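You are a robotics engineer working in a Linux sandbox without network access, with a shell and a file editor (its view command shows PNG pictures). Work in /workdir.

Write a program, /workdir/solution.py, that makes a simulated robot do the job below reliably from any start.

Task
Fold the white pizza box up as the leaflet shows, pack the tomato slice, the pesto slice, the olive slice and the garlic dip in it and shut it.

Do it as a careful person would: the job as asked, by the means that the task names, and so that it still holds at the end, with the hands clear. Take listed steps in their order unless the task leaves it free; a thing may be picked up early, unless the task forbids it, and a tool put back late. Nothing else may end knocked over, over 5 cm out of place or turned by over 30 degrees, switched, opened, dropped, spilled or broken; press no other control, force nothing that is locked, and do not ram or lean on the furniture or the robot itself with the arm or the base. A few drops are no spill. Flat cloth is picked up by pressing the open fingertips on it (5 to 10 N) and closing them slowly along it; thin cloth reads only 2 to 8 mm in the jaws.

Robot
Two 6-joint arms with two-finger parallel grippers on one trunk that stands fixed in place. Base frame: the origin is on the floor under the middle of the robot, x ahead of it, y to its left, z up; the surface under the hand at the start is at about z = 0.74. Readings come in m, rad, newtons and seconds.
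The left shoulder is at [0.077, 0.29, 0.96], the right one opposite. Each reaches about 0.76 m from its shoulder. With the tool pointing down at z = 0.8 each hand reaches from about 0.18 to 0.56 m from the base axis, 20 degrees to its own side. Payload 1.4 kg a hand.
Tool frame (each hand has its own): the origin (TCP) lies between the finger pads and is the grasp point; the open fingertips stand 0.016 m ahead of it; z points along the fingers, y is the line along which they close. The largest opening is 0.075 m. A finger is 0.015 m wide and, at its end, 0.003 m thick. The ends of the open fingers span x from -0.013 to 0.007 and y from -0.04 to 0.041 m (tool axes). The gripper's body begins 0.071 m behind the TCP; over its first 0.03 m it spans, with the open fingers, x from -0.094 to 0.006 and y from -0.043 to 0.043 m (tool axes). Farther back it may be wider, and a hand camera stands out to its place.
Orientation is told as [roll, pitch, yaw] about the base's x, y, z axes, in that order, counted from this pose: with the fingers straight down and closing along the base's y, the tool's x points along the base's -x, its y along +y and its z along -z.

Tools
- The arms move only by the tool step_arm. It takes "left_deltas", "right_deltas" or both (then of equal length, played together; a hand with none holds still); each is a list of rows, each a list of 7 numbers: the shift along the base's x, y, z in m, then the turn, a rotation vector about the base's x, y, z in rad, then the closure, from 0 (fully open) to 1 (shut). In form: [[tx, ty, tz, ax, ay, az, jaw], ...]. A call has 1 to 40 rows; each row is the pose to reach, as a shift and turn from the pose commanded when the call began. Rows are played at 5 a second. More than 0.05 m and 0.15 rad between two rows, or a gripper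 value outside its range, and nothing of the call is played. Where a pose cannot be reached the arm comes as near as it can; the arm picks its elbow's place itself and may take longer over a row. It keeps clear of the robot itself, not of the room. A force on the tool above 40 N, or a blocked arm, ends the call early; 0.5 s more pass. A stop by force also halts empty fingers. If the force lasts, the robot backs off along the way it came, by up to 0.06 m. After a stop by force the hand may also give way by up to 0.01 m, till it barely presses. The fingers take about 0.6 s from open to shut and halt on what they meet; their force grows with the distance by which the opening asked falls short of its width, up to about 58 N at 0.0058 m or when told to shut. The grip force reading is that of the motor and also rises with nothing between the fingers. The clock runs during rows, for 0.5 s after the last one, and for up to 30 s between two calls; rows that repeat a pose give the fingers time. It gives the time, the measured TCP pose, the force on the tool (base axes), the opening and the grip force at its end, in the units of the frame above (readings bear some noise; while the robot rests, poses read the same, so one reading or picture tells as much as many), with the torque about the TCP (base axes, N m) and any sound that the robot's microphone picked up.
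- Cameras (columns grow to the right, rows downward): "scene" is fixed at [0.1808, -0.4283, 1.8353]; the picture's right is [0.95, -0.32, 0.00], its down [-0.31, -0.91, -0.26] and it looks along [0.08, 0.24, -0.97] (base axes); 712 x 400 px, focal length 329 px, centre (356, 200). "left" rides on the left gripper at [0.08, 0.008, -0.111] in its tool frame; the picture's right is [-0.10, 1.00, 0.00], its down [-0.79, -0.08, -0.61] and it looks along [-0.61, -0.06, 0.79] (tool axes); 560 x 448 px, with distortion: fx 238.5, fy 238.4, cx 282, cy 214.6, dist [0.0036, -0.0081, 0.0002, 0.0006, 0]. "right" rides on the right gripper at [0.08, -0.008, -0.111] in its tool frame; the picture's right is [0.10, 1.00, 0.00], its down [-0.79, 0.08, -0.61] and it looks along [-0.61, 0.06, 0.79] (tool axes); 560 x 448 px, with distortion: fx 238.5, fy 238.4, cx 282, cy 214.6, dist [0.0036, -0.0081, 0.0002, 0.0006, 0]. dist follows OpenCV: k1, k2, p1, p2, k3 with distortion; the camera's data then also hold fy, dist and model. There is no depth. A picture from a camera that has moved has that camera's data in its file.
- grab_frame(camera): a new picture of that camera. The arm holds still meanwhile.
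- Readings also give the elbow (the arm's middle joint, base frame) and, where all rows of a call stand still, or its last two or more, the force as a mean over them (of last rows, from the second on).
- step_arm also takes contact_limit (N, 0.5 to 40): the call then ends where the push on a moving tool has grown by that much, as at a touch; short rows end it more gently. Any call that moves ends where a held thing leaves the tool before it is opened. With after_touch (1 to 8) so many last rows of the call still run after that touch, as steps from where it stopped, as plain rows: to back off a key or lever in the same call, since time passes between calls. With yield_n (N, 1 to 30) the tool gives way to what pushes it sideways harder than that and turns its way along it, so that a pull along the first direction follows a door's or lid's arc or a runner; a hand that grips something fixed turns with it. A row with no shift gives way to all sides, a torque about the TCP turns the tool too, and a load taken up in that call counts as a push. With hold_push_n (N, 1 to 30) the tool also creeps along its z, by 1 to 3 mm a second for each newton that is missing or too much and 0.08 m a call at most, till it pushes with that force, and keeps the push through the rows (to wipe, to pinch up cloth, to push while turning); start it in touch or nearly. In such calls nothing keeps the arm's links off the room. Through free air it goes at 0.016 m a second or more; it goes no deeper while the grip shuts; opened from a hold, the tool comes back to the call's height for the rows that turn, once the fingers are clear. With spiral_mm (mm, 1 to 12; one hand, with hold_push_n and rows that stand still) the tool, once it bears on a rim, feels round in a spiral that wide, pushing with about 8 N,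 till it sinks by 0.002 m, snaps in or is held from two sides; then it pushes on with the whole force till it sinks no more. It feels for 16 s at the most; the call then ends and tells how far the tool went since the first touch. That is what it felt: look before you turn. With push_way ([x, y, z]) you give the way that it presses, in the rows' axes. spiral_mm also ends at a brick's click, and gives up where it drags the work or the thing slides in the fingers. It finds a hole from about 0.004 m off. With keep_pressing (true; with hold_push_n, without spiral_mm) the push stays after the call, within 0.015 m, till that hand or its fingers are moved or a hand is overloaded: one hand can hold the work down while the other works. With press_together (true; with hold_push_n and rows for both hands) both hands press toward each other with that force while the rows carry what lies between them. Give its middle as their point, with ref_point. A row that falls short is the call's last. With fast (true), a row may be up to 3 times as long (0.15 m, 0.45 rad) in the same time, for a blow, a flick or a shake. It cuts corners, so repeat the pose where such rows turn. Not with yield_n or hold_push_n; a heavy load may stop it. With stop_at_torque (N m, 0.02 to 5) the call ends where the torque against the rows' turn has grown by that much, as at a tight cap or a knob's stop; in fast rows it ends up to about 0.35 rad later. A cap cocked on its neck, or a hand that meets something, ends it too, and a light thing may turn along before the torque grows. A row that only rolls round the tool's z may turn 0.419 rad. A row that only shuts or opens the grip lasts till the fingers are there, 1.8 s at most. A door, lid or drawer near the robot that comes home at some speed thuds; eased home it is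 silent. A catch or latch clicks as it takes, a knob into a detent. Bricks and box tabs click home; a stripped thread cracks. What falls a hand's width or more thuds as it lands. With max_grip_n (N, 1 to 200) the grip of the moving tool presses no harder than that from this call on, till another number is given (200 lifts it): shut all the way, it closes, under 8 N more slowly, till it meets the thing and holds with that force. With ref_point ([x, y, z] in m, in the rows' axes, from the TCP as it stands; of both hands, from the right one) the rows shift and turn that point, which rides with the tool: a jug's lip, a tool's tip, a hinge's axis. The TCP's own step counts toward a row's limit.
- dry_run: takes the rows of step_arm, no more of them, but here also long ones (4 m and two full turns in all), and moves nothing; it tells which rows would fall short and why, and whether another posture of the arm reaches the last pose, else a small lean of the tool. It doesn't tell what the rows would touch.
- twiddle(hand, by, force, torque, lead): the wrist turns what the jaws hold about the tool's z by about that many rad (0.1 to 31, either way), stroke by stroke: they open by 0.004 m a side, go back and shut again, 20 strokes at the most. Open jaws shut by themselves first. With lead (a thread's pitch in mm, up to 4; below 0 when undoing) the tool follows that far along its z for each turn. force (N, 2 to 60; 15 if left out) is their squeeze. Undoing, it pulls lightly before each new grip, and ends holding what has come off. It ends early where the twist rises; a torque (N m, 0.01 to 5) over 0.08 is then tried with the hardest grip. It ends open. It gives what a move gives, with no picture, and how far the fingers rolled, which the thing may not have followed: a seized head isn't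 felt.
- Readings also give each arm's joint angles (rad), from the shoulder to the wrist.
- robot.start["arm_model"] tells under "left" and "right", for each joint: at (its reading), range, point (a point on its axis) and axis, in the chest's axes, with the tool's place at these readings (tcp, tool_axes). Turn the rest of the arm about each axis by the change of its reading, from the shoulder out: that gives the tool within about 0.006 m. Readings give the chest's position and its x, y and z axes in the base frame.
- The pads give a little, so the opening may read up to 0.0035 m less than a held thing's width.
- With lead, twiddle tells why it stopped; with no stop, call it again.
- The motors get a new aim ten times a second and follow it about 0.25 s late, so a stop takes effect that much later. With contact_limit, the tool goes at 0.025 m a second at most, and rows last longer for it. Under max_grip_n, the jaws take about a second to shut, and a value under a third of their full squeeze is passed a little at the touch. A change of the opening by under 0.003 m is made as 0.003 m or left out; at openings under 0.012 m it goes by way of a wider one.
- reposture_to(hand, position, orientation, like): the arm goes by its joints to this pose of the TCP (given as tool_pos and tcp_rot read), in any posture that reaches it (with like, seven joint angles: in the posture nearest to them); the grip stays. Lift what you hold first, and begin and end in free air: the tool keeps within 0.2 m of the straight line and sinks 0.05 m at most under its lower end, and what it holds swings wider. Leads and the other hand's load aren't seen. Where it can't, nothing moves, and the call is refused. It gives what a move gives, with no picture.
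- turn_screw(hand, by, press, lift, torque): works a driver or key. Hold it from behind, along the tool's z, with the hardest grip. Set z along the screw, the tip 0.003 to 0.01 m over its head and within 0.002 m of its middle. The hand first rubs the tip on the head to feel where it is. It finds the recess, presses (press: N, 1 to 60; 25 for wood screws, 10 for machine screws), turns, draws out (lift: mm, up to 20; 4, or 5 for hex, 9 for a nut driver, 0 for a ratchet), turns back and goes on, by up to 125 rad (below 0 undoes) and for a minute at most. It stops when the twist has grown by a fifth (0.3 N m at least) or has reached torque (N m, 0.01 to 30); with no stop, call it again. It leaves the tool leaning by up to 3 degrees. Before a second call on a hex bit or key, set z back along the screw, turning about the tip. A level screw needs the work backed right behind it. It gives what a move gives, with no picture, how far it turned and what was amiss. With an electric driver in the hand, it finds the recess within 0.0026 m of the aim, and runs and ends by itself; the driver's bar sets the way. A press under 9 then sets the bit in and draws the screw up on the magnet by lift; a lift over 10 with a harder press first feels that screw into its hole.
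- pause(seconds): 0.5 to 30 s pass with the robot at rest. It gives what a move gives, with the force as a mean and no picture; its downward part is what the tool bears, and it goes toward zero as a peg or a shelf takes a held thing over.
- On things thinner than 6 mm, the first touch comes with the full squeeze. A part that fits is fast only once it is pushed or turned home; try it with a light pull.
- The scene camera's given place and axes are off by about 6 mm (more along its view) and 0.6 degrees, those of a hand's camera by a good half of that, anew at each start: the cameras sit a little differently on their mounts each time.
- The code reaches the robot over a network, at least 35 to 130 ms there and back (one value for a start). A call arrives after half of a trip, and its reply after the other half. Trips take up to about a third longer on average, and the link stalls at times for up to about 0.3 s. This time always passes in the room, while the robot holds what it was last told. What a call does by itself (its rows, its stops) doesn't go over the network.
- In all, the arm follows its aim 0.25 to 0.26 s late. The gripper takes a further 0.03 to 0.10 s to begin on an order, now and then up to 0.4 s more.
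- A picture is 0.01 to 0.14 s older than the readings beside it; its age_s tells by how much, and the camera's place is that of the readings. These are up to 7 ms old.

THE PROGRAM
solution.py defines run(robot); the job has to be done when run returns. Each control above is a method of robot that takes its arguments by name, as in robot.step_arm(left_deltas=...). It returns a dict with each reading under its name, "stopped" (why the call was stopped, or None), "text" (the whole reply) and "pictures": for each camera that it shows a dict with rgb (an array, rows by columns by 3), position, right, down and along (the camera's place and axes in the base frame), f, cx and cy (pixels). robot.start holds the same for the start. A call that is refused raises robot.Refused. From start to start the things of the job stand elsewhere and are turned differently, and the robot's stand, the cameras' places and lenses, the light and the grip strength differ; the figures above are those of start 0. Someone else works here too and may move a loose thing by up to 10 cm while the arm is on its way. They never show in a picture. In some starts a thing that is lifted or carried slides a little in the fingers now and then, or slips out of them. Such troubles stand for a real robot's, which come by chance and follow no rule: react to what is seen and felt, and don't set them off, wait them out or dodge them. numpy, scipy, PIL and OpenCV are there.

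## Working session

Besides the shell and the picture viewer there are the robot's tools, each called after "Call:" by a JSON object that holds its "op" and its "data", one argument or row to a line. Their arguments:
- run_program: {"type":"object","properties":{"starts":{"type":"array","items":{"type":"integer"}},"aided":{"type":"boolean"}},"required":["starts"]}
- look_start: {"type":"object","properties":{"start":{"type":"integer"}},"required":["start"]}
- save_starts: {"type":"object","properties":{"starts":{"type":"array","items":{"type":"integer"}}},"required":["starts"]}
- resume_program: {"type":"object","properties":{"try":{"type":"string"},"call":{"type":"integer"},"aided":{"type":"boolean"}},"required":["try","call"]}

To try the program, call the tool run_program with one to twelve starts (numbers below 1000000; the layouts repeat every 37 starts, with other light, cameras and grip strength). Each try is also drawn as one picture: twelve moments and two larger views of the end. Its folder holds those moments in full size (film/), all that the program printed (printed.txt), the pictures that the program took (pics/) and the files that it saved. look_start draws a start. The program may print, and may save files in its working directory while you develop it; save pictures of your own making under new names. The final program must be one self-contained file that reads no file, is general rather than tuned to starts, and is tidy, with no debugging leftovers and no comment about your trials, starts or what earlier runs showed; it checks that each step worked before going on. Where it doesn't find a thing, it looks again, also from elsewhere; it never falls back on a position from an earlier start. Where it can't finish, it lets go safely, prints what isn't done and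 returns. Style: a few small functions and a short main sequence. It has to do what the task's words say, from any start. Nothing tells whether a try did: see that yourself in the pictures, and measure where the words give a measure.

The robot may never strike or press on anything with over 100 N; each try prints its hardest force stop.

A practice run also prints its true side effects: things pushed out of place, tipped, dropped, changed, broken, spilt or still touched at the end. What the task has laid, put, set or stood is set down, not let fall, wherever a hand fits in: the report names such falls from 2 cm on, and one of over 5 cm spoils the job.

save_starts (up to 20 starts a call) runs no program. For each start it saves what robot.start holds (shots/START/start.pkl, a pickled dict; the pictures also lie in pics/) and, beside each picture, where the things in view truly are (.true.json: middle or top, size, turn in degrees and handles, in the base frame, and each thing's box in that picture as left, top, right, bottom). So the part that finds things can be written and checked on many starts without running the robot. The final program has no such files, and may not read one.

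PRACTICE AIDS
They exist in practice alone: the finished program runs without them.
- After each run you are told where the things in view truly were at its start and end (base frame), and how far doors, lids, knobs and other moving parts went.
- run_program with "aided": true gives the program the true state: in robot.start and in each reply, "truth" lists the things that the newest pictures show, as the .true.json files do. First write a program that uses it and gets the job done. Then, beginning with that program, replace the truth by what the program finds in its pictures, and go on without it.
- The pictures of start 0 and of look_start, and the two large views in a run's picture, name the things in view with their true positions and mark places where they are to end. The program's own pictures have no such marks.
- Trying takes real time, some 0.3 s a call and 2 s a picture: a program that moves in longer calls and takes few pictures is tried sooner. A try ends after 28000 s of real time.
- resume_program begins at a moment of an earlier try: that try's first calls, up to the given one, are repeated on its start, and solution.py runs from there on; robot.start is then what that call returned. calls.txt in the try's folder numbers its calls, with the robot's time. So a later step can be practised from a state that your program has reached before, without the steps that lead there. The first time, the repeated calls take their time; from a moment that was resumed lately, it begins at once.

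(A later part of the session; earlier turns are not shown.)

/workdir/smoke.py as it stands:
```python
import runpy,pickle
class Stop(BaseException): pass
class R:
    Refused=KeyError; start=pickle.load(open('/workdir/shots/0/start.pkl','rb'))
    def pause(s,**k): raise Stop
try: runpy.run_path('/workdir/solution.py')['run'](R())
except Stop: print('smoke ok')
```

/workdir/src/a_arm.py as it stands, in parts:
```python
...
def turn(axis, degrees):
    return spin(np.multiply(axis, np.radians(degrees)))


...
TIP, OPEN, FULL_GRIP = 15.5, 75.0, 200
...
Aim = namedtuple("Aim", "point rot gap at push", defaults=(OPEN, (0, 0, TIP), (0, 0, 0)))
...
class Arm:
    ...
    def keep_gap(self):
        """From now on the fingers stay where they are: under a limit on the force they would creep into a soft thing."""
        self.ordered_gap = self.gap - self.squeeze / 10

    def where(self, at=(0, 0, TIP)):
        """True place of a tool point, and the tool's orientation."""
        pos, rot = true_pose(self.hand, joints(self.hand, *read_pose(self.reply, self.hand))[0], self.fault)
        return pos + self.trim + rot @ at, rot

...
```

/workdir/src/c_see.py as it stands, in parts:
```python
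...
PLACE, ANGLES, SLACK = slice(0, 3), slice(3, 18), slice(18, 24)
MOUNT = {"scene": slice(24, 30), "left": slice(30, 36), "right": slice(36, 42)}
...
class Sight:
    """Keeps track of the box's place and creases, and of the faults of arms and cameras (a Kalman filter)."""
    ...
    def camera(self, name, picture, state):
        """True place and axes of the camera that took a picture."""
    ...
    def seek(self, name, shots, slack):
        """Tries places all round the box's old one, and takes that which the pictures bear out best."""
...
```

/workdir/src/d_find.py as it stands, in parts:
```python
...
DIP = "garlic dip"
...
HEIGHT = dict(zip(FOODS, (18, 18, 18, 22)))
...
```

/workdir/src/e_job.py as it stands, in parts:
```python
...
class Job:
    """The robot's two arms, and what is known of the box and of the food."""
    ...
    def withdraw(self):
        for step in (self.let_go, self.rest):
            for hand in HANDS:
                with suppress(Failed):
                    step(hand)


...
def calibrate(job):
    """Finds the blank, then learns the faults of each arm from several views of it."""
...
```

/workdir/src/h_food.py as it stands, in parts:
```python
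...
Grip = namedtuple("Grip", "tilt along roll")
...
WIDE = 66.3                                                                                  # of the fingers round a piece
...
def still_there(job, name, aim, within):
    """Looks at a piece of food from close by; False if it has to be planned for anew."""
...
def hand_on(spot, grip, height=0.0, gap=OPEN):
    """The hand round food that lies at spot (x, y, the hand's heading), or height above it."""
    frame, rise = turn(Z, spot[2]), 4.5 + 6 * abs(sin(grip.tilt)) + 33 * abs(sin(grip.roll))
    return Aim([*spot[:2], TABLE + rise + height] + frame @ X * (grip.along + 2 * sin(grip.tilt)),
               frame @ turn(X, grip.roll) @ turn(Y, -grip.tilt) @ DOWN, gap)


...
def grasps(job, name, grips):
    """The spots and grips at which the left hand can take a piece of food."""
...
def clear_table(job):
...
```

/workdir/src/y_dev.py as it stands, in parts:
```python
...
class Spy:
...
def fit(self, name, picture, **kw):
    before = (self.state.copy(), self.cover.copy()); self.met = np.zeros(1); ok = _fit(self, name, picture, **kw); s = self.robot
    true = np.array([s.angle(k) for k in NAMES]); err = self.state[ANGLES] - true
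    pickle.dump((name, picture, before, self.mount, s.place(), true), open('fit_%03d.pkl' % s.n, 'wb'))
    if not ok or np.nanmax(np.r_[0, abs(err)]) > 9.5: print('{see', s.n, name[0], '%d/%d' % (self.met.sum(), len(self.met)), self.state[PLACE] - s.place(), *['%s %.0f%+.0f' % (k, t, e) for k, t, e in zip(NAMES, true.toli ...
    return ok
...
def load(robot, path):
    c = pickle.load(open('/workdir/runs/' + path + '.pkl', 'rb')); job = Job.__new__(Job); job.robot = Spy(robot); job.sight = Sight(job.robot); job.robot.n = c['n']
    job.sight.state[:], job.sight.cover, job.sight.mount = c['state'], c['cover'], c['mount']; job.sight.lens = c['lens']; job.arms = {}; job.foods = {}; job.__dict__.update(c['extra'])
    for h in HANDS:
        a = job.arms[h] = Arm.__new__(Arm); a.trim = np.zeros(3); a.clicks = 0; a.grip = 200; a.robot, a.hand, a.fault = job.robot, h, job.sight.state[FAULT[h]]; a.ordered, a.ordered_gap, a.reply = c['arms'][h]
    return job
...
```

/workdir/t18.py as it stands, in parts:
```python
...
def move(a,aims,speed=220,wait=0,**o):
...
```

View /workdir/v/m.png

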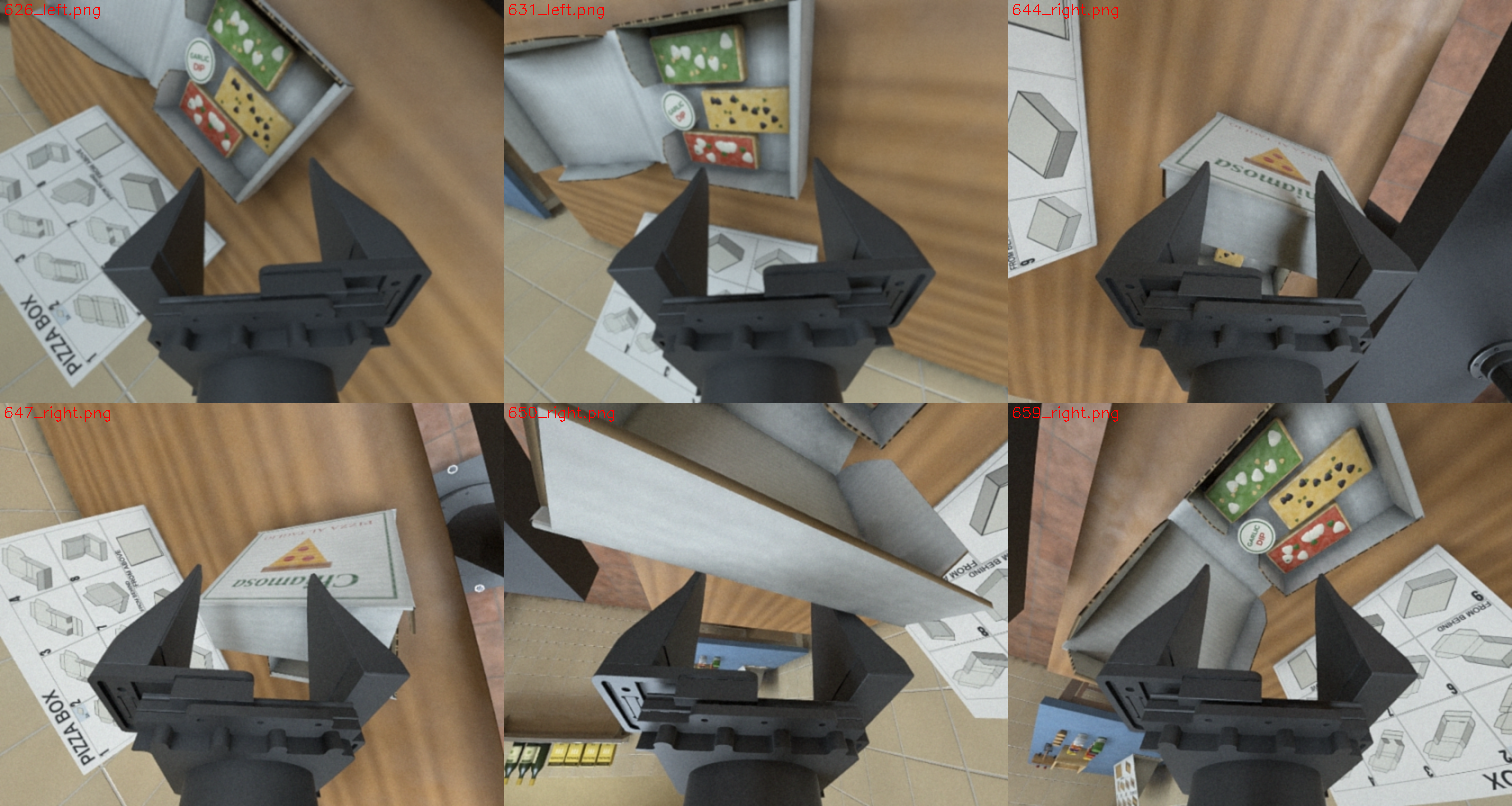

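```bash
cd /workdir; cat > t31.py <<'E'
import sys,os; from t24 import *
for d in sorted(glob.glob('runs/079_start*')):
    c=pickle.load(open(d+'/ck_packolives.pkl','rb'))
    fs=[f for f in sorted(glob.glob(d+'/fit_*.pkl')) if int(f[-7:-4])>c['n']]
    for f in fs:
        name, pics, before, mount, place, true = pickle.load(open(f,'rb'))
        if name=='left': break
    s = Sight(None); s.state[:], s.cover = before; s.mount = mount; ok=s.fit(name, pics, slack=4)
    eye,axes=s.camera(name,pics[0],s.state)
    R=turn(Z,-s.state[2]); tip=np.r_[s.state[:2],740]+R.T@(0,90,140)
    sl=s.state[SLACK]; trim=sl[:3]+np.cross(sl[3:],tip-eye)
    print(d[9:],f[-7:-4],s.met.sum(),len(s.met),'trim',R@trim,'dplace',s.state[:3]-before[0][:3],'mount',s.state[MOUNT['left']][:3], 'ang',(s.state[ANGLES]-true)[1:4].round(0), true[1:4])
E
python3 t31.py; for s in 43 8 19 18 46 15 0 50 42 54 14 47; do echo $s $(grep -o 'hold [-0-9.]*' runs/079_start$s/printed.txt | cut -c6-); done
```

```text
start0 646 152 231 trim [0.53 1.74 1.11] dplace [ 0.01 -0.05 -0.01] mount [ 3.56 -1.11 -2.52] ang [-1. 10. -9.] [ 89.6  78.5 100.6]
start14 684 152 221 trim [0.55 1.23 0.71] dplace [-0.01 -0.07  0.  ] mount [-0.43 -0.48  3.62] ang [-1.  3. -2.] [89.5 85.9 93.3]
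start15 559 150 202 trim [0.24 0.9  1.28] dplace [-0.   -0.12  0.01] mount [-3.07  0.36  4.98] ang [-1. -0.  1.] [89.5 88.6 90.6]
start18 623 136 215 trim [0.92 1.67 0.62] dplace [ 0.02 -0.1  -0.03] mount [-1.99  0.8   0.92] ang [-0.  3. -2.] [89.5 85.4 93.8]
start19 544 154 236 trim [1.17 1.76 0.63] dplace [-0.04 -0.09  0.01] mount [ 1.08  1.01 -2.86] ang [-0. -0.  1.] [89.5 88.2 91.1]
start42 526 135 224 trim [1.26 0.84 1.1 ] dplace [-0.02 -0.06  0.01] mount [-0.6   0.11  0.43] ang [-1.  1.  0.] [89.5 87.4 91.8]
start43 572 140 212 trim [1.03 1.1  0.08] dplace [ 0.01 -0.13 -0.01] mount [-3.69 -0.74 -0.01] ang [-1. -2.  3.] [89.5 90.6 88.6]
start46 565 153 253 trim [1.07 1.68 0.79] dplace [-0.02 -0.1   0.  ] mount [ 4.75 -1.39 -0.17] ang [-1. -1.  2.] [89.5 89.2 90. ]
start47 681 153 253 trim [1.24 0.65 0.37] dplace [-0.07 -0.02  0.02] mount [6.13 3.66 1.2 ] ang [-1.  1. -0.] [89.5 87.1 92.1]
start50 537 136 213 trim [1.32 1.57 0.17] dplace [-0.02 -0.06  0.  ] mount [ 1.22 -0.75  2.65] ang [-0. 10. -9.] [ 89.6  78.5 100.5]
start54 581 144 211 trim [0.34 1.26 1.01] dplace [-0.01 -0.04  0.  ] mount [-0.14 -3.37 -2.83] ang [-0.  8. -7.] [89.6 79.9 99.2]
start8 562 150 218 trim [1.   1.67 0.29] dplace [-0.   -0.04 -0.  ] mount [-2.11  2.82  2.75] ang [-1. 10. -8.] [ 89.6  78.6 100.5]
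43 -1.2 2.5 1.7 -1.4 1.6
8 -0.6 1.1 1.9 2.4
19 0.1 2.4 2.3 2.8
18 -0.6 2.6 2.5 3.4
46 -0.1 1.9 0.9 2.6
15 -0.9 0.5 1.6 2.4
0 0.3 0.4 2.6 1.8 3.9
50 -0.8 2.7 1.8 3.6
42 0.1 2.0 1.3 3.1
54 -0.6 1.1 1.8 2.7
14 0.3 2.0 0.7 2.3
47 -0.7 2.2 1.4 2.9
```

```bash
cd /workdir; sed -n '/== packolives/,$p' runs/079_start43/printed.txt | cut -c1-420 | head -24; python3 - <<'E'
import pickle,glob
for f in sorted(glob.glob('runs/079_start43/fit_5[6-9]*.pkl')):
    name, pics, before, mount, place, true = pickle.load(open(f,'rb')); print(f[-7:-4], name, place.round(1), before[0][:3].round(1), true[4:7])
E
```

```text
== packolives call 567 t 1400
{see 572 l 140/212 [ 9.  -8.2 -1.1] near wing 84+11} hold -1.4 [! 577  36 (right hand): the force on the tool passed its limit at 54 N ] tucked [ 1.6 -0.4 54.7] | nan 64 68 87 87 g0/0 F-1,-8,19 box384,-80,1 
   seek right 14/111 -> 45/244 [20.  25.9  1.6]
{see 587 r 14/111 [ 33.  -49.2  15.9] back wall 26+19 lid 83-68 near wing 82+12}    seek right 2/25 -> 0/1 [ 25. 100.   0.]
{see 592 r 2/25 [-12.  -59.2  11.9] back wall 32+12 lid 66-50 near wing 82+13}    seek right 3/23 -> 9/37 [ 5.3 40.3 -2.8]
{see 596 r 3/23 [-12.  -59.2  11.9] back wall 32+12 lid 66-50 near wing 82+13} MISHAP the box is not to be seen | g75/0 F1,1,-1 box403,-33,-11 
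   seek right 37/370 -> 227/429 [ 22.   48.2 -13.2]
{see 602 r 0/1 [ 10.  -11.1  -1.4] back wall 18+19 lid 49-28 near wing 82+13} {see 605 r 48/113 [ 10.  -10.7  -1.3] back wall 18+19 lid 49-29} {see 612 r 150/295 [ 6.7 -8.8 -0.6] lid 48-24 near wing 82+13} shifted [389.7 -87.8   2.4] | g73/0 F1,2,0 box383,-79,3 
{see 614 l 76/182 [ 6.7 -8.7 -0.7] lid 48-24 near wing 82+13} hold 1.6 tucked [-4.3 -1.8 -0.9] | 16 48 nan nan nan g0/42 F0,0,1 box383,-79,3 
push [-17.8 -20.4 -14.2] | 16 nan nan nan 82 g0/42 F1,0,0 box383,-79,3 
{see 632 r 236/425 [ 7.  -8.4 -0.7] near wing 82+13} -> 17 48 | 16 48 82 85 82 g75/0 F0,-2,-1 box383,-79,3 
MISHAP the lid does not stay shut | g75/0 F0,-2,-1 box383,-79,3 
{see 640 r 223/404 [ 8.1 -9.1 -0.8] near wing 82+13} [! 641  left hand out of reach, approached as far as the arm can: row 21 (row 21: the arm would meet the other arm; short by 0.015 m and 0.017 rad)] MISHAP the left arm falls short of its aim | g74/0 F-1,-3,-1 box383,-79,3 
{see 649 r 165/376 [ 6.1 -8.9 -1.2] near wing 82+13} [! 650  left hand out of reach, approached as far as the arm can: row 20 (row 20: the arm would meet the other arm; short by 0.003 m and 0.0 rad)] MISHAP the left arm falls short of its aim
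====================================================================================================================================================================================================================================================================================================================================================================================================================================
560 left [382. -84.   2.] [391.  -91.8   0.9] [ nan  nan 81.2]
567 left [382. -84.   2.] [391.  -91.8   0.9] [ nan -1.6 81.2]
572 left [382. -84.   2.] [390.9 -92.1   0.9] [ nan -1.6 81.2]
587 right [358. -43. -15.] [391.  -92.2   0.9] [25.8 83.3 71.6]
592 right [403. -33. -11.] [391.  -92.2   0.9] [32.5 65.5 71.6]
596 right [403. -33. -11.] [391.  -92.2   0.9] [32.5 65.5 71.6]
```

```bash
cd /workdir; python3 - <<'E'
import glob,re
for d in sorted(glob.glob('runs/079_start*')):
    t=open(d+'/printed.txt').read(); t=re.sub(r'\{see[^}]*\} ','',t)
    ev=re.findall(r'(tom|pes|oli|gar) [-0-9.]+ moved[^\n]*?\((-?\d+), (-?\d+), 0\) gap ([0-9.]+)/([0-9.]+)\n(?:\s*seek[^\n]*\n)*(down [0-9./]+|\[![^\]]*\]|...)',t)
    print(d[9:], ' | '.join(f'{e[0]}{e[1]} {e[3]}/{e[4]}' + (' ' + e[5][5:] if e[5].startswith('down') else ' **' + e[5]) for e in ev))
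E
```

```text
start0 oli15 41.7/5.2 41.7/4.7 | tom15 43.3/3.5 43.3/3.5 | gar30 50.4/7.3 50.4/7.4 | tom30 42.8/3.1 42.8/3.8 | pes-15 43.1/3.8 43.1/3.6 | pes30 43.6/3.7 43.6/3.0 | oli30 42.0/5.0 42.0/5.2
start14 tom15 43.3/2.8 42.8/3.8 | gar15 49.8/5.9 49.8/5.9 | pes42 40.9/5.9 40.9/6.1 | oli0 43.3/3.4 43.3/2.9 | gar30 50.3/6.9 **gar | gar30 50.3/7.1 50.3/7.3 | tom30 43.8/2.9 43.8/2.6 | pes30 43.3/3.5 43.3/3.3 | oli30 43.5/3.5 **[! 674  3 (left hand): LEFT]
start15 gar15 49.8/9.4 49.8/9.2 | pes0 43.7/3.4 43.7/3.4 | oli15 41.0/5.5 41.0/5.8 | gar30 50.2/8.0 50.2/8.2 | tom-15 41.8/4.7 41.8/4.6 | tom30 42.6/3.6 42.6/4.1 | pes30 42.2/4.1 42.2/4.3 | oli30 42.6/4.1 42.6/3.7
start18 pes-15 42.4/3.9 42.4/3.5 | tom0 42.0/5.0 42.0/5.1 | oli15 41.6/5.1 41.6/5.2 | gar15 50.4/6.7 50.4/7.3 | gar30 50.4/6.7 50.4/7.3 | tom42 42.4/3.9 42.4/3.8 | tom30 41.8/4.9 41.8/4.5 | pes30 43.7/3.1 43.7/3.1 | oli30 40.3/6.5 40.1/6.4 | oli30 40.3/6.2 40.3/5.7
start19 oli42 43.3/3.0 43.3/2.9 | pes15 42.6/4.8 42.6/4.6 | gar15 50.1/8.4 50.1/8.3 | gar30 50.0/11.1 50.0/11.0 | tom30 43.2/2.9 43.2/3.3 | pes30 42.8/4.2 42.8/3.9 | oli30 41.0/6.2 41.0/5.3
start42 gar15 50.1/6.5 50.1/6.7 | gar30 50.1/8.2 50.1/8.6 | tom30 43.5/3.0 43.5/3.6 | pes30 42.9/3.7 43.0/3.6 | oli30 40.1/7.4 40.1/6.9
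start43 oli30 42.1/4.9 42.1/4.9 | gar15 50.0/11.2 50.0/10.9 | tom15 42.1/4.7 42.1/4.5 | gar30 50.0/10.9 50.0/10.9 | tom30 43.2/3.4 43.2/3.6 | pes0 42.9/3.1 42.9/3.8 | pes30 43.2/3.2 43.2/3.9 | oli30 42.9/4.0 42.9/3.7
start46 oli42 43.2/3.3 43.2/3.8 | pes15 43.4/2.9 43.4/3.9 | gar15 50.2/10.2 50.2/9.6 | tom15 41.8/4.8 41.6/5.3 | gar30 50.0/11.6 50.0/11.7 | tom30 43.2/3.5 43.2/2.8 | pes30 42.6/3.6 42.7/4.6 | oli30 40.6/6.8 40.6/6.9
start47 pes15 43.2/2.8 43.2/2.8 | tom15 43.2/3.3 43.2/2.7 | oli15 42.5/3.4 42.5/3.6 | gar42 46.0/9.5 46.0/9.7 | gar30 50.5/7.1 50.5/7.6 | tom30 42.8/3.8 42.8/3.4 | pes30 40.3/6.4 **pes | pes30 34.3/6.7 34.3/6.1 | oli30 43.2/3.3 43.2/3.4
start50 oli42 41.6/5.1 41.6/5.0 | pes15 41.6/4.9 41.6/4.8 | tom15 42.3/4.5 42.3/5.0 | gar30 50.0/8.4 50.0/9.2 | tom30 42.7/3.6 42.7/3.7 | pes30 43.0/3.5 43.0/3.7 | oli30 43.0/3.3 43.0/2.8
start54 oli15 41.8/4.4 41.8/4.4 | tom0 42.4/4.3 42.4/3.7 | gar15 50.5/5.5 49.4/44.8 | gar30 50.5/5.8 49.7/46.1 | tom30 41.0/5.8 41.0/5.9 | pes0 41.8/4.6 41.8/4.6 | pes30 41.3/5.5 41.3/5.6 | oli30 42.9/3.5 42.7/3.9
start8 oli15 43.4/3.4 43.4/2.9 | pes15 40.6/6.3 40.6/6.3 | gar30 50.2/6.5 50.2/6.1 | tom30 43.7/3.0 43.7/3.2 | pes30 39.1/7.6 39.1/7.5 | oli30 43.4/3.0 43.4/3.4
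```

```bash
cd /workdir; cat > x5.py <<'E'
def take(job, name, grip):
    arm = job.arms['left']
    for _ in range(3):
        g = list(grasps(job, name, [grip]))
        if not g: return None
        spot = g[0][0]
        if not all(still_there(job, name, hand_on(spot, grip, h, OPEN), w) for h, w in ((HEIGHT[name] + 5, 12),)): continue
        x, y, yaw = job.foods[name]; spot = x, y, spot[2] + (name != DIP) * ((yaw - spot[2]) % 180 - 90)
        arm.move([hand_on(spot, grip, HEIGHT[name] + 3, WIDE), hand_on(spot, grip, 0, WIDE)], speed=60, wait=0.2)
        return spot
def run(robot):
    job = Job(Spy(robot)); arm = job.arms['left']; calibrate(job); clear_table(job)
    global note
    note = lambda *a, **k: None
    print('== go')
    # name, close limit, hold limit, relax, set-down height
    plans = [(DIP, 7, 200, 0, 3, 3), (DIP, 7, 7, 0, 3, 3), ('tomato slice', 4.6, 200, 0, 3, 6), ('pesto slice', 4.6, 4.6, 1, 3, 9), ('olive slice', 3.6, 3.6, 1, 3, 9), ('tomato slice', 4.6, 200, 0, -5, 3)]
    for name, limit, keep, relax, low, count in plans:
        print(name[:3], limit, keep, low, end=': ')
        try:
            grip = Grip(30, 0, 0)
            for i in range(count):
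                if i % 3 == 0:
                    if i or name != DIP or keep == 200: arm.move([Aim(arm.where()[0] + 40 * Z, arm.where()[1])])
                    spot = take(job, name, grip)
                if not spot: print('none'); break
                arm.move([hand_on(spot, grip, 0, 0)], wait=2.4, grip=limit); g, f = arm.gap, arm.squeeze
                print('%.1f/%.1f' % (g, f), end='')
                arm.keep_gap()
                if relax and g < 41.4 and f > 5: arm.ordered_gap = g + 3.1; print('r', end='')
                ok = arm.move([hand_on(spot, grip, h, arm.ordered_gap) for h in (0, 0, 35)], speed=150, wait=0.2, grip=keep)
                if abs(arm.gap - g) > 0.4 or abs(arm.squeeze - f) > 1.6: print(' U%.1f/%.1f' % (arm.gap, arm.squeeze), end='')
                g, f = arm.gap, arm.squeeze
                ok = ok and arm.move([hand_on(spot, grip, h, arm.ordered_gap) for h in (12, low + 5, low)], speed=70, wait=0.2, grip=keep)
                if abs(arm.gap - g) > 0.4 or abs(arm.squeeze - f) > 1.6: print(' D%.1f/%.1f' % (arm.gap, arm.squeeze), end='')
                arm.move([Aim(*arm.where(), 58)] * 3 + [hand_on(spot, grip, 0, WIDE)] * 2, speed=70, wait=0.2, grip=200); print(end=', ')
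        except Failed as f: print(f)
        print()
    job.withdraw(); print('=' * 2600)
E
cat mk.sh; ./mk.sh x5.py; python3 smoke.py
```

```text
#!/bin/bash
cat /workdir/src/[a-w]_*.py /workdir/src/y_dev.py /workdir/$1 > /workdir/solution.py && python3 -m py_compile /workdir/solution.py
smoke ok
```

Call:
{"op": "run_program", "data": {
  "starts": [54,47,8,42,46,0],
  "aided": true
}}

```text
start 54: the program ran to its end; ended at 428 s after 188 calls; force stops 0; side effects: order slice1 broken; order slice3 broken; picture: runs/080_start54/film.png
truly, at the start (base frame, m): white pizza box middle [0.411, -0.225, 0.741], turned -155.0 degrees; tomato slice middle [0.248, 0.057, 0.749], turned -168.0 degrees; white pizza box inside top [0.411, -0.226, 0.743], turned -155.0 degrees; pesto slice middle [0.299, 0.264, 0.749], turned 119.0 degrees; olive slice middle [0.444, 0.127, 0.749], turned -87.0 degrees; garlic dip middle [0.362, 0.039, 0.751], turned -154.0 degrees; white pizza box right side middle [0.304, -0.275, 0.741], turned to 0.0 degrees (shut 90.0, open 0.0); white pizza box front wall middle [0.359, -0.113, 0.741], turned to -0.0 degrees (shut 90.0, open 0.0); white pizza box right front ear middle [0.252, -0.164, 0.741], turned to -0.0 degrees (shut 90.0, open 0.0); white pizza box wall top middle [0.346, -0.086, 0.741], turned to -0.0 degrees (shut 90.0, open 0.0); white pizza box inner wall middle [0.333, -0.059, 0.741], turned to -0.0 degrees (shut 90.0, open 0.0); white pizza box left side middle [0.518, -0.175, 0.741], turned to 0.0 degrees (shut 90.0, open 0.0); white pizza box left front ear middle [0.466, -0.064, 0.741], turned to -0.0 degrees (shut 90.0, open 0.0); white pizza box back wall middle [0.463, -0.337, 0.741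], turned to -0.0 degrees (shut 90.0, open 0.0); white pizza box right back ear middle [0.356, -0.386, 0.741], turned to 0.0 degrees (shut 90.0, open 0.0); white pizza box left back ear middle [0.57, -0.286, 0.741], turned to 0.0 degrees (shut 90.0, open 0.0)
truly, at the end (base frame, m): white pizza box middle [0.411, -0.225, 0.741], turned -155.0 degrees; tomato slice middle [0.556, 0.245, 0.749], turned -168.0 degrees; white pizza box inside top [0.411, -0.226, 0.743], turned -155.0 degrees; pesto slice middle [0.299, 0.264, 0.749], turned 119.0 degrees; olive slice middle [0.466, 0.235, 0.747], turned -168.0 degrees; garlic dip middle [0.404, 0.245, 0.751], turned -171.0 degrees; white pizza box right back ear middle [0.356, -0.386, 0.741], turned to 0.0 degrees (shut 90.0, open 0.0); white pizza box right side middle [0.304, -0.275, 0.741], turned to 0.0 degrees (shut 90.0, open 0.0); white pizza box right lid wing middle [0.417, -0.492, 0.741], turned to 0.0 degrees (shut 90.0, open 0.0); white pizza box back wall middle [0.463, -0.337, 0.741], turned to -0.0 degrees (shut 90.0, open 0.0); white pizza box lid middle [0.513, -0.443, 0.741], turned to 0.0 degrees (shut 90.0, open 0.0); white pizza box right front ear middle [0.252, -0.164, 0.741], turned to -0.0 degrees (shut 90.0, open 0.0); white pizza box front wall middle [0.359, -0.113, 0.741], turned to -0.0 degrees (shut 90.0, open 0.0); white pizza box left back ear middle [0.57, -0.286, 0.741], turned to 0.0 degrees (shut 90.0, open 0.0); white pizza box lid flap middle [0.561, -0.546, 0.741], turned to 0.0 degrees (shut 90.0, open 0.0); white pizza box wall top middle [0.346, -0.086, 0.741], turned to -0.0 degrees (shut 90.0, open 0.0)
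truly, parts that move: white pizza box right side turns from 90 (shut) to 0 (open) degrees: 0 at the start, 0 to 0 on the way, 0 at the end; white pizza box front wall turns from 90 (shut) to 0 (open) degrees: -0 at the start, -0 to -0 on the way, -0 at the end; white pizza box right front ear turns from 90 (shut) to 0 (open) degrees: -0 at the start, -0 to -0 on the way, -0 at the end; white pizza box wall top turns from 90 (shut) to 0 (open) degrees: -0 at the start, -0 to -0 on the way, -0 at the end; white pizza box inner wall turns from 90 (shut) to 0 (open) degrees: -0 at the start, -0 to -0 on the way, -0 at the end; white pizza box left side turns from 90 (shut) to 0 (open) degrees: 0 at the start, 0 to 0 on the way, 0 at the end; white pizza box left front ear turns from 90 (shut) to 0 (open) degrees: -0 at the start, -0 to -0 on the way, -0 at the end; white pizza box back wall turns from 90 (shut) to 0 (open) degrees: -0 at the start, -0 to -0 on the way, -0 at the end
============================================================================================================================================================================================================================================================================================================================================================================================================================================================================================================================================================================================================================================================================================================================================================================================================================================================================================================================================================================================================================================================================================================================================================================================================================================================================================================================================================================================================================================================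=======================================================================================================================================================================================================================================================================================================================================================================================================================================================================================================================================================================================================================================================================================================================================================================================================================================================================================================================================================================================================================================================================================================================================

start 47: the program ran to its end; ended at 584 s after 280 calls; force stops 0; side effects: none; picture: runs/080_start47/film.png
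truly, at the start (base frame, m): white pizza box middle [0.449, -0.251, 0.741], turned 169.0 degrees; tomato slice middle [0.435, 0.062, 0.749], turned 157.0 degrees; white pizza box inside top [0.448, -0.252, 0.743], turned 169.0 degrees; pesto slice middle [0.339, 0.167, 0.749], turned 177.0 degrees; olive slice middle [0.532, 0.21, 0.749], turned 94.0 degrees; garlic dip middle [0.247, -0.073, 0.751], turned -59.0 degrees; white pizza box right front ear middle [0.357, -0.108, 0.741], turned to -0.0 degrees (shut 90.0, open 0.0); white pizza box right side middle [0.333, -0.228, 0.741], turned to 0.0 degrees (shut 90.0, open 0.0); white pizza box front wall middle [0.473, -0.13, 0.741], turned to -0.0 degrees (shut 90.0, open 0.0); white pizza box wall top middle [0.478, -0.1, 0.741], turned to -0.0 degrees (shut 90.0, open 0.0); white pizza box inner wall middle [0.484, -0.072, 0.741], turned to -0.0 degrees (shut 90.0, open 0.0); white pizza box right back ear middle [0.309, -0.348, 0.741], turned to 0.0 degrees (shut 90.0, open 0.0); white pizza box back wall middle [0.425, -0.372, 0.741], turned to -0.0 degrees (shut 90.0, open 0.0); white pizza box left front ear middle [0.588, -0.153, 0.741], turned to -0.0 degrees (shut 90.0, open 0.0); white pizza box left side middle [0.565, -0.273, 0.741], turned to 0.0 degrees (shut 90.0, open 0.0); white pizza box right lid wing middle [0.296, -0.47, 0.741], turned to 0.0 degrees (shut 90.0, open 0.0)
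truly, at the end (base frame, m): white pizza box middle [0.449, -0.251, 0.741], turned 169.0 degrees; tomato slice middle [0.415, 0.244, 0.749], turned -167.0 degrees; white pizza box inside top [0.448, -0.252, 0.743], turned 169.0 degrees; pesto slice middle [0.333, 0.249, 0.749], turned -168.0 degrees; olive slice middle [0.497, 0.242, 0.749], turned 12.0 degrees; garlic dip middle [0.568, 0.249, 0.751], turned 14.0 degrees; white pizza box right back ear middle [0.309, -0.348, 0.741], turned to 0.0 degrees (shut 90.0, open 0.0); white pizza box right lid wing middle [0.296, -0.47, 0.741], turned to 0.0 degrees (shut 90.0, open 0.0); white pizza box lid middle [0.402, -0.487, 0.741], turned to 0.0 degrees (shut 90.0, open 0.0); white pizza box back wall middle [0.425, -0.372, 0.741], turned to -0.0 degrees (shut 90.0, open 0.0); white pizza box right side middle [0.333, -0.228, 0.741], turned to 0.0 degrees (shut 90.0, open 0.0); white pizza box lid flap middle [0.38, -0.599, 0.741], turned to 0.0 degrees (shut 90.0, open 0.0); white pizza box left lid wing middle [0.507, -0.512, 0.741], turned to 0.0 degrees (shut 90.0, open 0.0); white pizza box left back ear middle [0.541, -0.394, 0.741], turned to 0.0 degrees (shut 90.0, open 0.0); white pizza box left side middle [0.565, -0.273, 0.741], turned to 0.0 degrees (shut 90.0, open 0.0); white pizza box right front ear middle [0.357, -0.108, 0.741], turned to -0.0 degrees (shut 90.0, open 0.0)
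truly, parts that move: white pizza box right front ear turns from 90 (shut) to 0 (open) degrees: -0 at the start, -0 to -0 on the way, -0 at the end; white pizza box right side turns from 90 (shut) to 0 (open) degrees: 0 at the start, 0 to 0 on the way, 0 at the end; white pizza box front wall turns from 90 (shut) to 0 (open) degrees: -0 at the start, -0 to -0 on the way, -0 at the end; white pizza box wall top turns from 90 (shut) to 0 (open) degrees: -0 at the start, -0 to -0 on the way, -0 at the end; white pizza box inner wall turns from 90 (shut) to 0 (open) degrees: -0 at the start, -0 to -0 on the way, -0 at the end; white pizza box right back ear turns from 90 (shut) to 0 (open) degrees: 0 at the start, 0 to 0 on the way, 0 at the end; white pizza box back wall turns from 90 (shut) to 0 (open) degrees: -0 at the start, -0 to -0 on the way, -0 at the end; white pizza box left front ear turns from 90 (shut) to 0 (open) degrees: -0 at the start, -0 to -0 on the way, -0 at the end
=======================================================================================================================================================================================================================================================================================================================================================================================================================================================================================================================================================================================================================================================================================================================================================================================================================================================================================================================================================================================================================================================================================================================================================================================================================================================================================================================================================================================================================================================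============================================================================================================================================================================================================================================================================================================================================================================================================================================================================================================================================================================================================================================================================================================================================================================================================================================================================================================================================================================================================================================================================================================================================

start 8: the program ran to its end; ended at 511 s after 231 calls; force stops 0; side effects: order slice1 broken; picture: runs/080_start8/film.png
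truly, at the start (base frame, m): white pizza box middle [0.399, -0.154, 0.741], turned -171.0 degrees; tomato slice middle [0.366, 0.359, 0.749], turned 42.0 degrees; white pizza box inside top [0.399, -0.156, 0.743], turned -171.0 degrees; pesto slice middle [0.314, 0.171, 0.749], turned 22.0 degrees; olive slice middle [0.558, 0.223, 0.749], turned 63.0 degrees; garlic dip middle [0.426, 0.245, 0.751], turned -50.0 degrees; white pizza box right front ear middle [0.263, -0.052, 0.741], turned to -0.0 degrees (shut 90.0, open 0.0); white pizza box front wall middle [0.38, -0.032, 0.741], turned to -0.0 degrees (shut 90.0, open 0.0); white pizza box wall top middle [0.375, -0.003, 0.741], turned to -0.0 degrees (shut 90.0, open 0.0); white pizza box right side middle [0.282, -0.173, 0.741], turned to 0.0 degrees (shut 90.0, open 0.0); white pizza box inner wall middle [0.371, 0.026, 0.741], turned to -0.0 degrees (shut 90.0, open 0.0); white pizza box left front ear middle [0.497, -0.015, 0.741], turned to -0.0 degrees (shut 90.0, open 0.0); white pizza box left side middle [0.516, -0.136, 0.741], turned to 0.0 degrees (shut 90.0, open 0.0); white pizza box right back ear middle [0.302, -0.294, 0.741], turned to 0.0 degrees (shut 90.0, open 0.0); white pizza box back wall middle [0.418, -0.276, 0.741], turned to -0.0 degrees (shut 90.0, open 0.0); white pizza box left back ear middle [0.535, -0.257, 0.741], turned to 0.0 degrees (shut 90.0, open 0.0)
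truly, at the end (base frame, m): white pizza box middle [0.399, -0.154, 0.741], turned -171.0 degrees; tomato slice middle [0.363, 0.351, 0.745], turned 41.0 degrees; white pizza box inside top [0.399, -0.156, 0.743], turned -171.0 degrees; pesto slice middle [0.316, 0.252, 0.749], turned 13.0 degrees; olive slice middle [0.554, 0.25, 0.749], turned 10.0 degrees; garlic dip middle [0.424, 0.248, 0.751], turned -51.0 degrees; white pizza box right lid wing middle [0.331, -0.413, 0.741], turned to 0.0 degrees (shut 90.0, open 0.0); white pizza box right back ear middle [0.302, -0.294, 0.741], turned to 0.0 degrees (shut 90.0, open 0.0); white pizza box lid middle [0.437, -0.393, 0.741], turned to 0.0 degrees (shut 90.0, open 0.0); white pizza box back wall middle [0.418, -0.276, 0.741], turned to -0.0 degrees (shut 90.0, open 0.0); white pizza box lid flap middle [0.454, -0.505, 0.741], turned to 0.0 degrees (shut 90.0, open 0.0); white pizza box right side middle [0.282, -0.173, 0.741], turned to 0.0 degrees (shut 90.0, open 0.0); white pizza box left lid wing middle [0.544, -0.379, 0.741], turned to 0.0 degrees (shut 90.0, open 0.0); white pizza box left back ear middle [0.535, -0.257, 0.741], turned to 0.0 degrees (shut 90.0, open 0.0); white pizza box inner wall middle [0.371, 0.026, 0.741], turned to -0.0 degrees (shut 90.0, open 0.0); white pizza box wall top middle [0.375, -0.003, 0.741], turned to -0.0 degrees (shut 90.0, open 0.0)
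truly, parts that move: white pizza box right front ear turns from 90 (shut) to 0 (open) degrees: -0 at the start, -0 to -0 on the way, -0 at the end; white pizza box front wall turns from 90 (shut) to 0 (open) degrees: -0 at the start, -0 to -0 on the way, -0 at the end; white pizza box wall top turns from 90 (shut) to 0 (open) degrees: -0 at the start, -0 to -0 on the way, -0 at the end; white pizza box right side turns from 90 (shut) to 0 (open) degrees: 0 at the start, 0 to 0 on the way, 0 at the end; white pizza box inner wall turns from 90 (shut) to 0 (open) degrees: -0 at the start, -0 to -0 on the way, -0 at the end; white pizza box left front ear turns from 90 (shut) to 0 (open) degrees: -0 at the start, -0 to -0 on the way, -0 at the end; white pizza box left side turns from 90 (shut) to 0 (open) degrees: 0 at the start, 0 to 0 on the way, 0 at the end; white pizza box right back ear turns from 90 (shut) to 0 (open) degrees: 0 at the start, 0 to 0 on the way, 0 at the end
===========================================================================================================================================================================================================================================================================================================================================================================================================================================================================================================================================================================================================================================================================================================================================================================================================================================================================================================================================================================================================================================================================================================================================================================================================================================================================================================================================================================================================================================================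========================================================================================================================================================================================================================================================================================================================================================================================================================================================================================================================================================================================================================================================================================================================================================================================================================================================================================================================================================================================================================================================================================================================================

start 42: the program ran to its end; ended at 416 s after 180 calls; force stops 0; side effects: none; picture: runs/080_start42/film.png
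truly, at the start (base frame, m): white pizza box middle [0.479, -0.048, 0.741], turned 172.0 degrees; tomato slice middle [0.455, 0.277, 0.749], turned 131.0 degrees; white pizza box inside top [0.479, -0.049, 0.743], turned 172.0 degrees; pesto slice middle [0.382, 0.406, 0.749], turned 118.0 degrees; olive slice middle [0.624, 0.31, 0.749], turned 163.0 degrees; garlic dip middle [0.567, 0.19, 0.751], turned -88.0 degrees; white pizza box right side middle [0.362, -0.03, 0.741], turned to 0.0 degrees (shut 90.0, open 0.0); white pizza box right back ear middle [0.344, -0.152, 0.741], turned to 0.0 degrees (shut 90.0, open 0.0); white pizza box right front ear middle [0.38, 0.091, 0.741], turned to -0.0 degrees (shut 90.0, open 0.0); white pizza box inner wall middle [0.505, 0.133, 0.741], turned to -0.0 degrees (shut 90.0, open 0.0); white pizza box wall top middle [0.501, 0.104, 0.741], turned to -0.0 degrees (shut 90.0, open 0.0); white pizza box front wall middle [0.497, 0.074, 0.741], turned to -0.0 degrees (shut 90.0, open 0.0); white pizza box back wall middle [0.461, -0.17, 0.741], turned to -0.0 degrees (shut 90.0, open 0.0); white pizza box right lid wing middle [0.337, -0.274, 0.741], turned to 0.0 degrees (shut 90.0, open 0.0); white pizza box lid middle [0.444, -0.286, 0.741], turned to 0.0 degrees (shut 90.0, open 0.0); white pizza box left side middle [0.596, -0.065, 0.741], turned to 0.0 degrees (shut 90.0, open 0.0)
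truly, at the end (base frame, m): white pizza box middle [0.479, -0.048, 0.741], turned 172.0 degrees; tomato slice middle [0.451, 0.274, 0.749], turned 131.0 degrees; white pizza box inside top [0.479, -0.049, 0.743], turned 172.0 degrees; pesto slice middle [0.363, 0.4, 0.749], turned 118.0 degrees; olive slice middle [0.624, 0.31, 0.749], turned 163.0 degrees; garlic dip middle [0.315, 0.255, 0.751], turned -105.0 degrees; white pizza box right lid wing middle [0.337, -0.274, 0.741], turned to 0.0 degrees (shut 90.0, open 0.0); white pizza box lid flap middle [0.427, -0.399, 0.741], turned to 0.0 degrees (shut 90.0, open 0.0); white pizza box lid middle [0.444, -0.286, 0.741], turned to 0.0 degrees (shut 90.0, open 0.0); white pizza box right back ear middle [0.344, -0.152, 0.741], turned to 0.0 degrees (shut 90.0, open 0.0); white pizza box right front ear middle [0.38, 0.091, 0.741], turned to -0.0 degrees (shut 90.0, open 0.0); white pizza box left lid wing middle [0.55, -0.306, 0.741], turned to 0.0 degrees (shut 90.0, open 0.0); white pizza box back wall middle [0.461, -0.17, 0.741], turned to -0.0 degrees (shut 90.0, open 0.0); white pizza box inner wall middle [0.505, 0.133, 0.741], turned to -0.0 degrees (shut 90.0, open 0.0); white pizza box wall top middle [0.501, 0.104, 0.741], turned to -0.0 degrees (shut 90.0, open 0.0); white pizza box front wall middle [0.497, 0.074, 0.741], turned to -0.0 degrees (shut 90.0, open 0.0)
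truly, parts that move: white pizza box right side turns from 90 (shut) to 0 (open) degrees: 0 at the start, 0 to 0 on the way, 0 at the end; white pizza box right back ear turns from 90 (shut) to 0 (open) degrees: 0 at the start, 0 to 0 on the way, 0 at the end; white pizza box right front ear turns from 90 (shut) to 0 (open) degrees: -0 at the start, -0 to -0 on the way, -0 at the end; white pizza box inner wall turns from 90 (shut) to 0 (open) degrees: -0 at the start, -0 to -0 on the way, -0 at the end; white pizza box wall top turns from 90 (shut) to 0 (open) degrees: -0 at the start, -0 to -0 on the way, -0 at the end; white pizza box front wall turns from 90 (shut) to 0 (open) degrees: -0 at the start, -0 to -0 on the way, -0 at the end; white pizza box back wall turns from 90 (shut) to 0 (open) degrees: -0 at the start, -0 to -0 on the way, -0 at the end; white pizza box right lid wing turns from 90 (shut) to 0 (open) degrees: 0 at the start, 0 to 0 on the way, 0 at the end
===========================================================================================================================================================================================================================================================================================================================================================================================================================================================================================================================================================================================================================================================================================================================================================================================================================================================================================================================================================================================================================================================================================================================================================================================================================================================================================================================================================================================================================================================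========================================================================================================================================================================================================================================================================================================================================================================================================================================================================================================================================================================================================================================================================================================================================================================================================================================================================================================================================================================================================================================================================================================================================

start 46: the program ran to its end; ended at 559 s after 257 calls; force stops 0; side effects: none; picture: runs/080_start46/film.png
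truly, at the start (base frame, m): white pizza box middle [0.445, -0.194, 0.741], turned 156.0 degrees; tomato slice middle [0.347, 0.036, 0.749], turned 90.0 degrees; white pizza box inside top [0.444, -0.196, 0.743], turned 156.0 degrees; pesto slice middle [0.417, 0.245, 0.749], turned 101.0 degrees; olive slice middle [0.659, 0.149, 0.749], turned -147.0 degrees; garlic dip middle [0.519, 0.081, 0.751], turned -103.0 degrees; white pizza box right side middle [0.337, -0.147, 0.741], turned to 0.0 degrees (shut 90.0, open 0.0); white pizza box right front ear middle [0.386, -0.035, 0.741], turned to -0.0 degrees (shut 90.0, open 0.0); white pizza box right back ear middle [0.288, -0.259, 0.741], turned to 0.0 degrees (shut 90.0, open 0.0); white pizza box front wall middle [0.495, -0.081, 0.741], turned to -0.0 degrees (shut 90.0, open 0.0); white pizza box back wall middle [0.395, -0.307, 0.741], turned to -0.0 degrees (shut 90.0, open 0.0); white pizza box wall top middle [0.507, -0.054, 0.741], turned to -0.0 degrees (shut 90.0, open 0.0); white pizza box inner wall middle [0.518, -0.027, 0.741], turned to 0.0 degrees (shut 90.0, open 0.0); white pizza box right lid wing middle [0.248, -0.375, 0.741], turned to 0.0 degrees (shut 90.0, open 0.0); white pizza box left side middle [0.553, -0.242, 0.741], turned to 0.0 degrees (shut 90.0, open 0.0); white pizza box left front ear middle [0.602, -0.13, 0.741], turned to -0.0 degrees (shut 90.0, open 0.0)
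truly, at the end (base frame, m): white pizza box middle [0.445, -0.194, 0.741], turned 156.0 degrees; tomato slice middle [0.472, 0.25, 0.749], turned 14.0 degrees; white pizza box inside top [0.444, -0.196, 0.743], turned 156.0 degrees; pesto slice middle [0.309, 0.249, 0.749], turned 7.0 degrees; olive slice middle [0.553, 0.251, 0.749], turned -166.0 degrees; garlic dip middle [0.384, 0.222, 0.751], turned -122.0 degrees; white pizza box right lid wing middle [0.248, -0.375, 0.741], turned to 0.0 degrees (shut 90.0, open 0.0); white pizza box lid middle [0.348, -0.415, 0.741], turned to 0.0 degrees (shut 90.0, open 0.0); white pizza box lid flap middle [0.302, -0.519, 0.741], turned to 0.0 degrees (shut 90.0, open 0.0); white pizza box right back ear middle [0.288, -0.259, 0.741], turned to 0.0 degrees (shut 90.0, open 0.0); white pizza box back wall middle [0.395, -0.307, 0.741], turned to -0.0 degrees (shut 90.0, open 0.0); white pizza box left lid wing middle [0.445, -0.462, 0.741], turned to 0.0 degrees (shut 90.0, open 0.0); white pizza box left back ear middle [0.504, -0.354, 0.741], turned to 0.0 degrees (shut 90.0, open 0.0); white pizza box right side middle [0.337, -0.147, 0.741], turned to 0.0 degrees (shut 90.0, open 0.0); white pizza box left side middle [0.553, -0.242, 0.741], turned to 0.0 degrees (shut 90.0, open 0.0); white pizza box right front ear middle [0.386, -0.035, 0.741], turned to -0.0 degrees (shut 90.0, open 0.0)
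truly, parts that move: white pizza box right side turns from 90 (shut) to 0 (open) degrees: 0 at the start, 0 to 0 on the way, 0 at the end; white pizza box right front ear turns from 90 (shut) to 0 (open) degrees: -0 at the start, -0 to -0 on the way, -0 at the end; white pizza box right back ear turns from 90 (shut) to 0 (open) degrees: 0 at the start, 0 to 0 on the way, 0 at the end; white pizza box front wall turns from 90 (shut) to 0 (open) degrees: -0 at the start, -0 to -0 on the way, -0 at the end; white pizza box back wall turns from 90 (shut) to 0 (open) degrees: -0 at the start, -0 to -0 on the way, -0 at the end; white pizza box wall top turns from 90 (shut) to 0 (open) degrees: -0 at the start, -0 to -0 on the way, -0 at the end; white pizza box inner wall turns from 90 (shut) to 0 (open) degrees: 0 at the start, 0 to 0 on the way, 0 at the end; white pizza box right lid wing turns from 90 (shut) to 0 (open) degrees: 0 at the start, 0 to 0 on the way, 0 at the end
===============================================================================================================================================================================================================================================================================================================================================================================================================================================================================================================================================================================================================================================================================================================================================================================================================================================================================================================================================================================================================================================================================================================================================================================================================================================================================================================================================================================================================================================================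====================================================================================================================================================================================================================================================================================================================================================================================================================================================================================================================================================================================================================================================================================================================================================================================================================================================================================================================================================================================================================================================================================================================================

start 0: the program ran to its end; ended at 438 s after 195 calls; force stops 0; side effects: none; picture: runs/080_start0/film.png
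truly, at the start (base frame, m): white pizza box middle [0.356, -0.254, 0.741], turned 155.0 degrees; tomato slice middle [0.229, 0.033, 0.749], turned -2.0 degrees; white pizza box inside top [0.355, -0.255, 0.743], turned 155.0 degrees; pesto slice middle [0.22, 0.25, 0.749], turned 89.0 degrees; olive slice middle [0.483, 0.071, 0.749], turned -144.0 degrees; garlic dip middle [0.345, 0.232, 0.751], turned -24.0 degrees; white pizza box right front ear middle [0.3, -0.093, 0.741], turned to -0.0 degrees (shut 90.0, open 0.0); white pizza box right side middle [0.249, -0.205, 0.741], turned to 0.0 degrees (shut 90.0, open 0.0); white pizza box front wall middle [0.407, -0.142, 0.741], turned to -0.0 degrees (shut 90.0, open 0.0); white pizza box wall top middle [0.42, -0.115, 0.741], turned to -0.0 degrees (shut 90.0, open 0.0); white pizza box inner wall middle [0.432, -0.088, 0.741], turned to -0.0 degrees (shut 90.0, open 0.0); white pizza box right back ear middle [0.197, -0.316, 0.741], turned to 0.0 degrees (shut 90.0, open 0.0); white pizza box back wall middle [0.304, -0.366, 0.741], turned to -0.0 degrees (shut 90.0, open 0.0); white pizza box left front ear middle [0.514, -0.192, 0.741], turned to -0.0 degrees (shut 90.0, open 0.0); white pizza box left side middle [0.463, -0.303, 0.741], turned to 0.0 degrees (shut 90.0, open 0.0); white pizza box left back ear middle [0.412, -0.415, 0.741], turned to 0.0 degrees (shut 90.0, open 0.0)
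truly, at the end (base frame, m): white pizza box middle [0.356, -0.254, 0.741], turned 155.0 degrees; tomato slice middle [0.55, 0.248, 0.749], turned 13.0 degrees; white pizza box inside top [0.355, -0.255, 0.743], turned 155.0 degrees; pesto slice middle [0.22, 0.25, 0.749], turned 89.0 degrees; olive slice middle [0.478, 0.251, 0.749], turned -167.0 degrees; garlic dip middle [0.344, 0.236, 0.751], turned -23.0 degrees; white pizza box back wall middle [0.304, -0.366, 0.741], turned to -0.0 degrees (shut 90.0, open 0.0); white pizza box lid middle [0.255, -0.473, 0.741], turned to 0.0 degrees (shut 90.0, open 0.0); white pizza box right back ear middle [0.197, -0.316, 0.741], turned to 0.0 degrees (shut 90.0, open 0.0); white pizza box left back ear middle [0.412, -0.415, 0.741], turned to 0.0 degrees (shut 90.0, open 0.0); white pizza box right lid wing middle [0.156, -0.431, 0.741], turned to 0.0 degrees (shut 90.0, open 0.0); white pizza box left lid wing middle [0.352, -0.521, 0.741], turned to 0.0 degrees (shut 90.0, open 0.0); white pizza box lid flap middle [0.208, -0.576, 0.741], turned to 0.0 degrees (shut 90.0, open 0.0); white pizza box right side middle [0.249, -0.205, 0.741], turned to 0.0 degrees (shut 90.0, open 0.0); white pizza box left side middle [0.463, -0.303, 0.741], turned to 0.0 degrees (shut 90.0, open 0.0); white pizza box front wall middle [0.407, -0.142, 0.741], turned to -0.0 degrees (shut 90.0, open 0.0)
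truly, parts that move: white pizza box right front ear turns from 90 (shut) to 0 (open) degrees: -0 at the start, -0 to -0 on the way, -0 at the end; white pizza box right side turns from 90 (shut) to 0 (open) degrees: 0 at the start, 0 to 0 on the way, 0 at the end; white pizza box front wall turns from 90 (shut) to 0 (open) degrees: -0 at the start, -0 to -0 on the way, -0 at the end; white pizza box wall top turns from 90 (shut) to 0 (open) degrees: -0 at the start, -0 to -0 on the way, -0 at the end; white pizza box inner wall turns from 90 (shut) to 0 (open) degrees: -0 at the start, -0 to -0 on the way, -0 at the end; white pizza box right back ear turns from 90 (shut) to 0 (open) degrees: 0 at the start, 0 to 0 on the way, 0 at the end; white pizza box back wall turns from 90 (shut) to 0 (open) degrees: -0 at the start, -0 to -0 on the way, -0 at the end; white pizza box left front ear turns from 90 (shut) to 0 (open) degrees: -0 at the start, -0 to -0 on the way, -0 at the end
=======================================================================================================================================================================================================================================================================================================================================================================================================================================================================================================================================================================================================================================================================================================================================================================================================================================================================================================================================================================================================================================================================================================================================================================================================================================================================================================================================================================================================================================================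============================================================================================================================================================================================================================================================================================================================================================================================================================================================================================================================================================================================================================================================================================================================================================================================================================================================================================================================================================================================================================================================================================================================================
```

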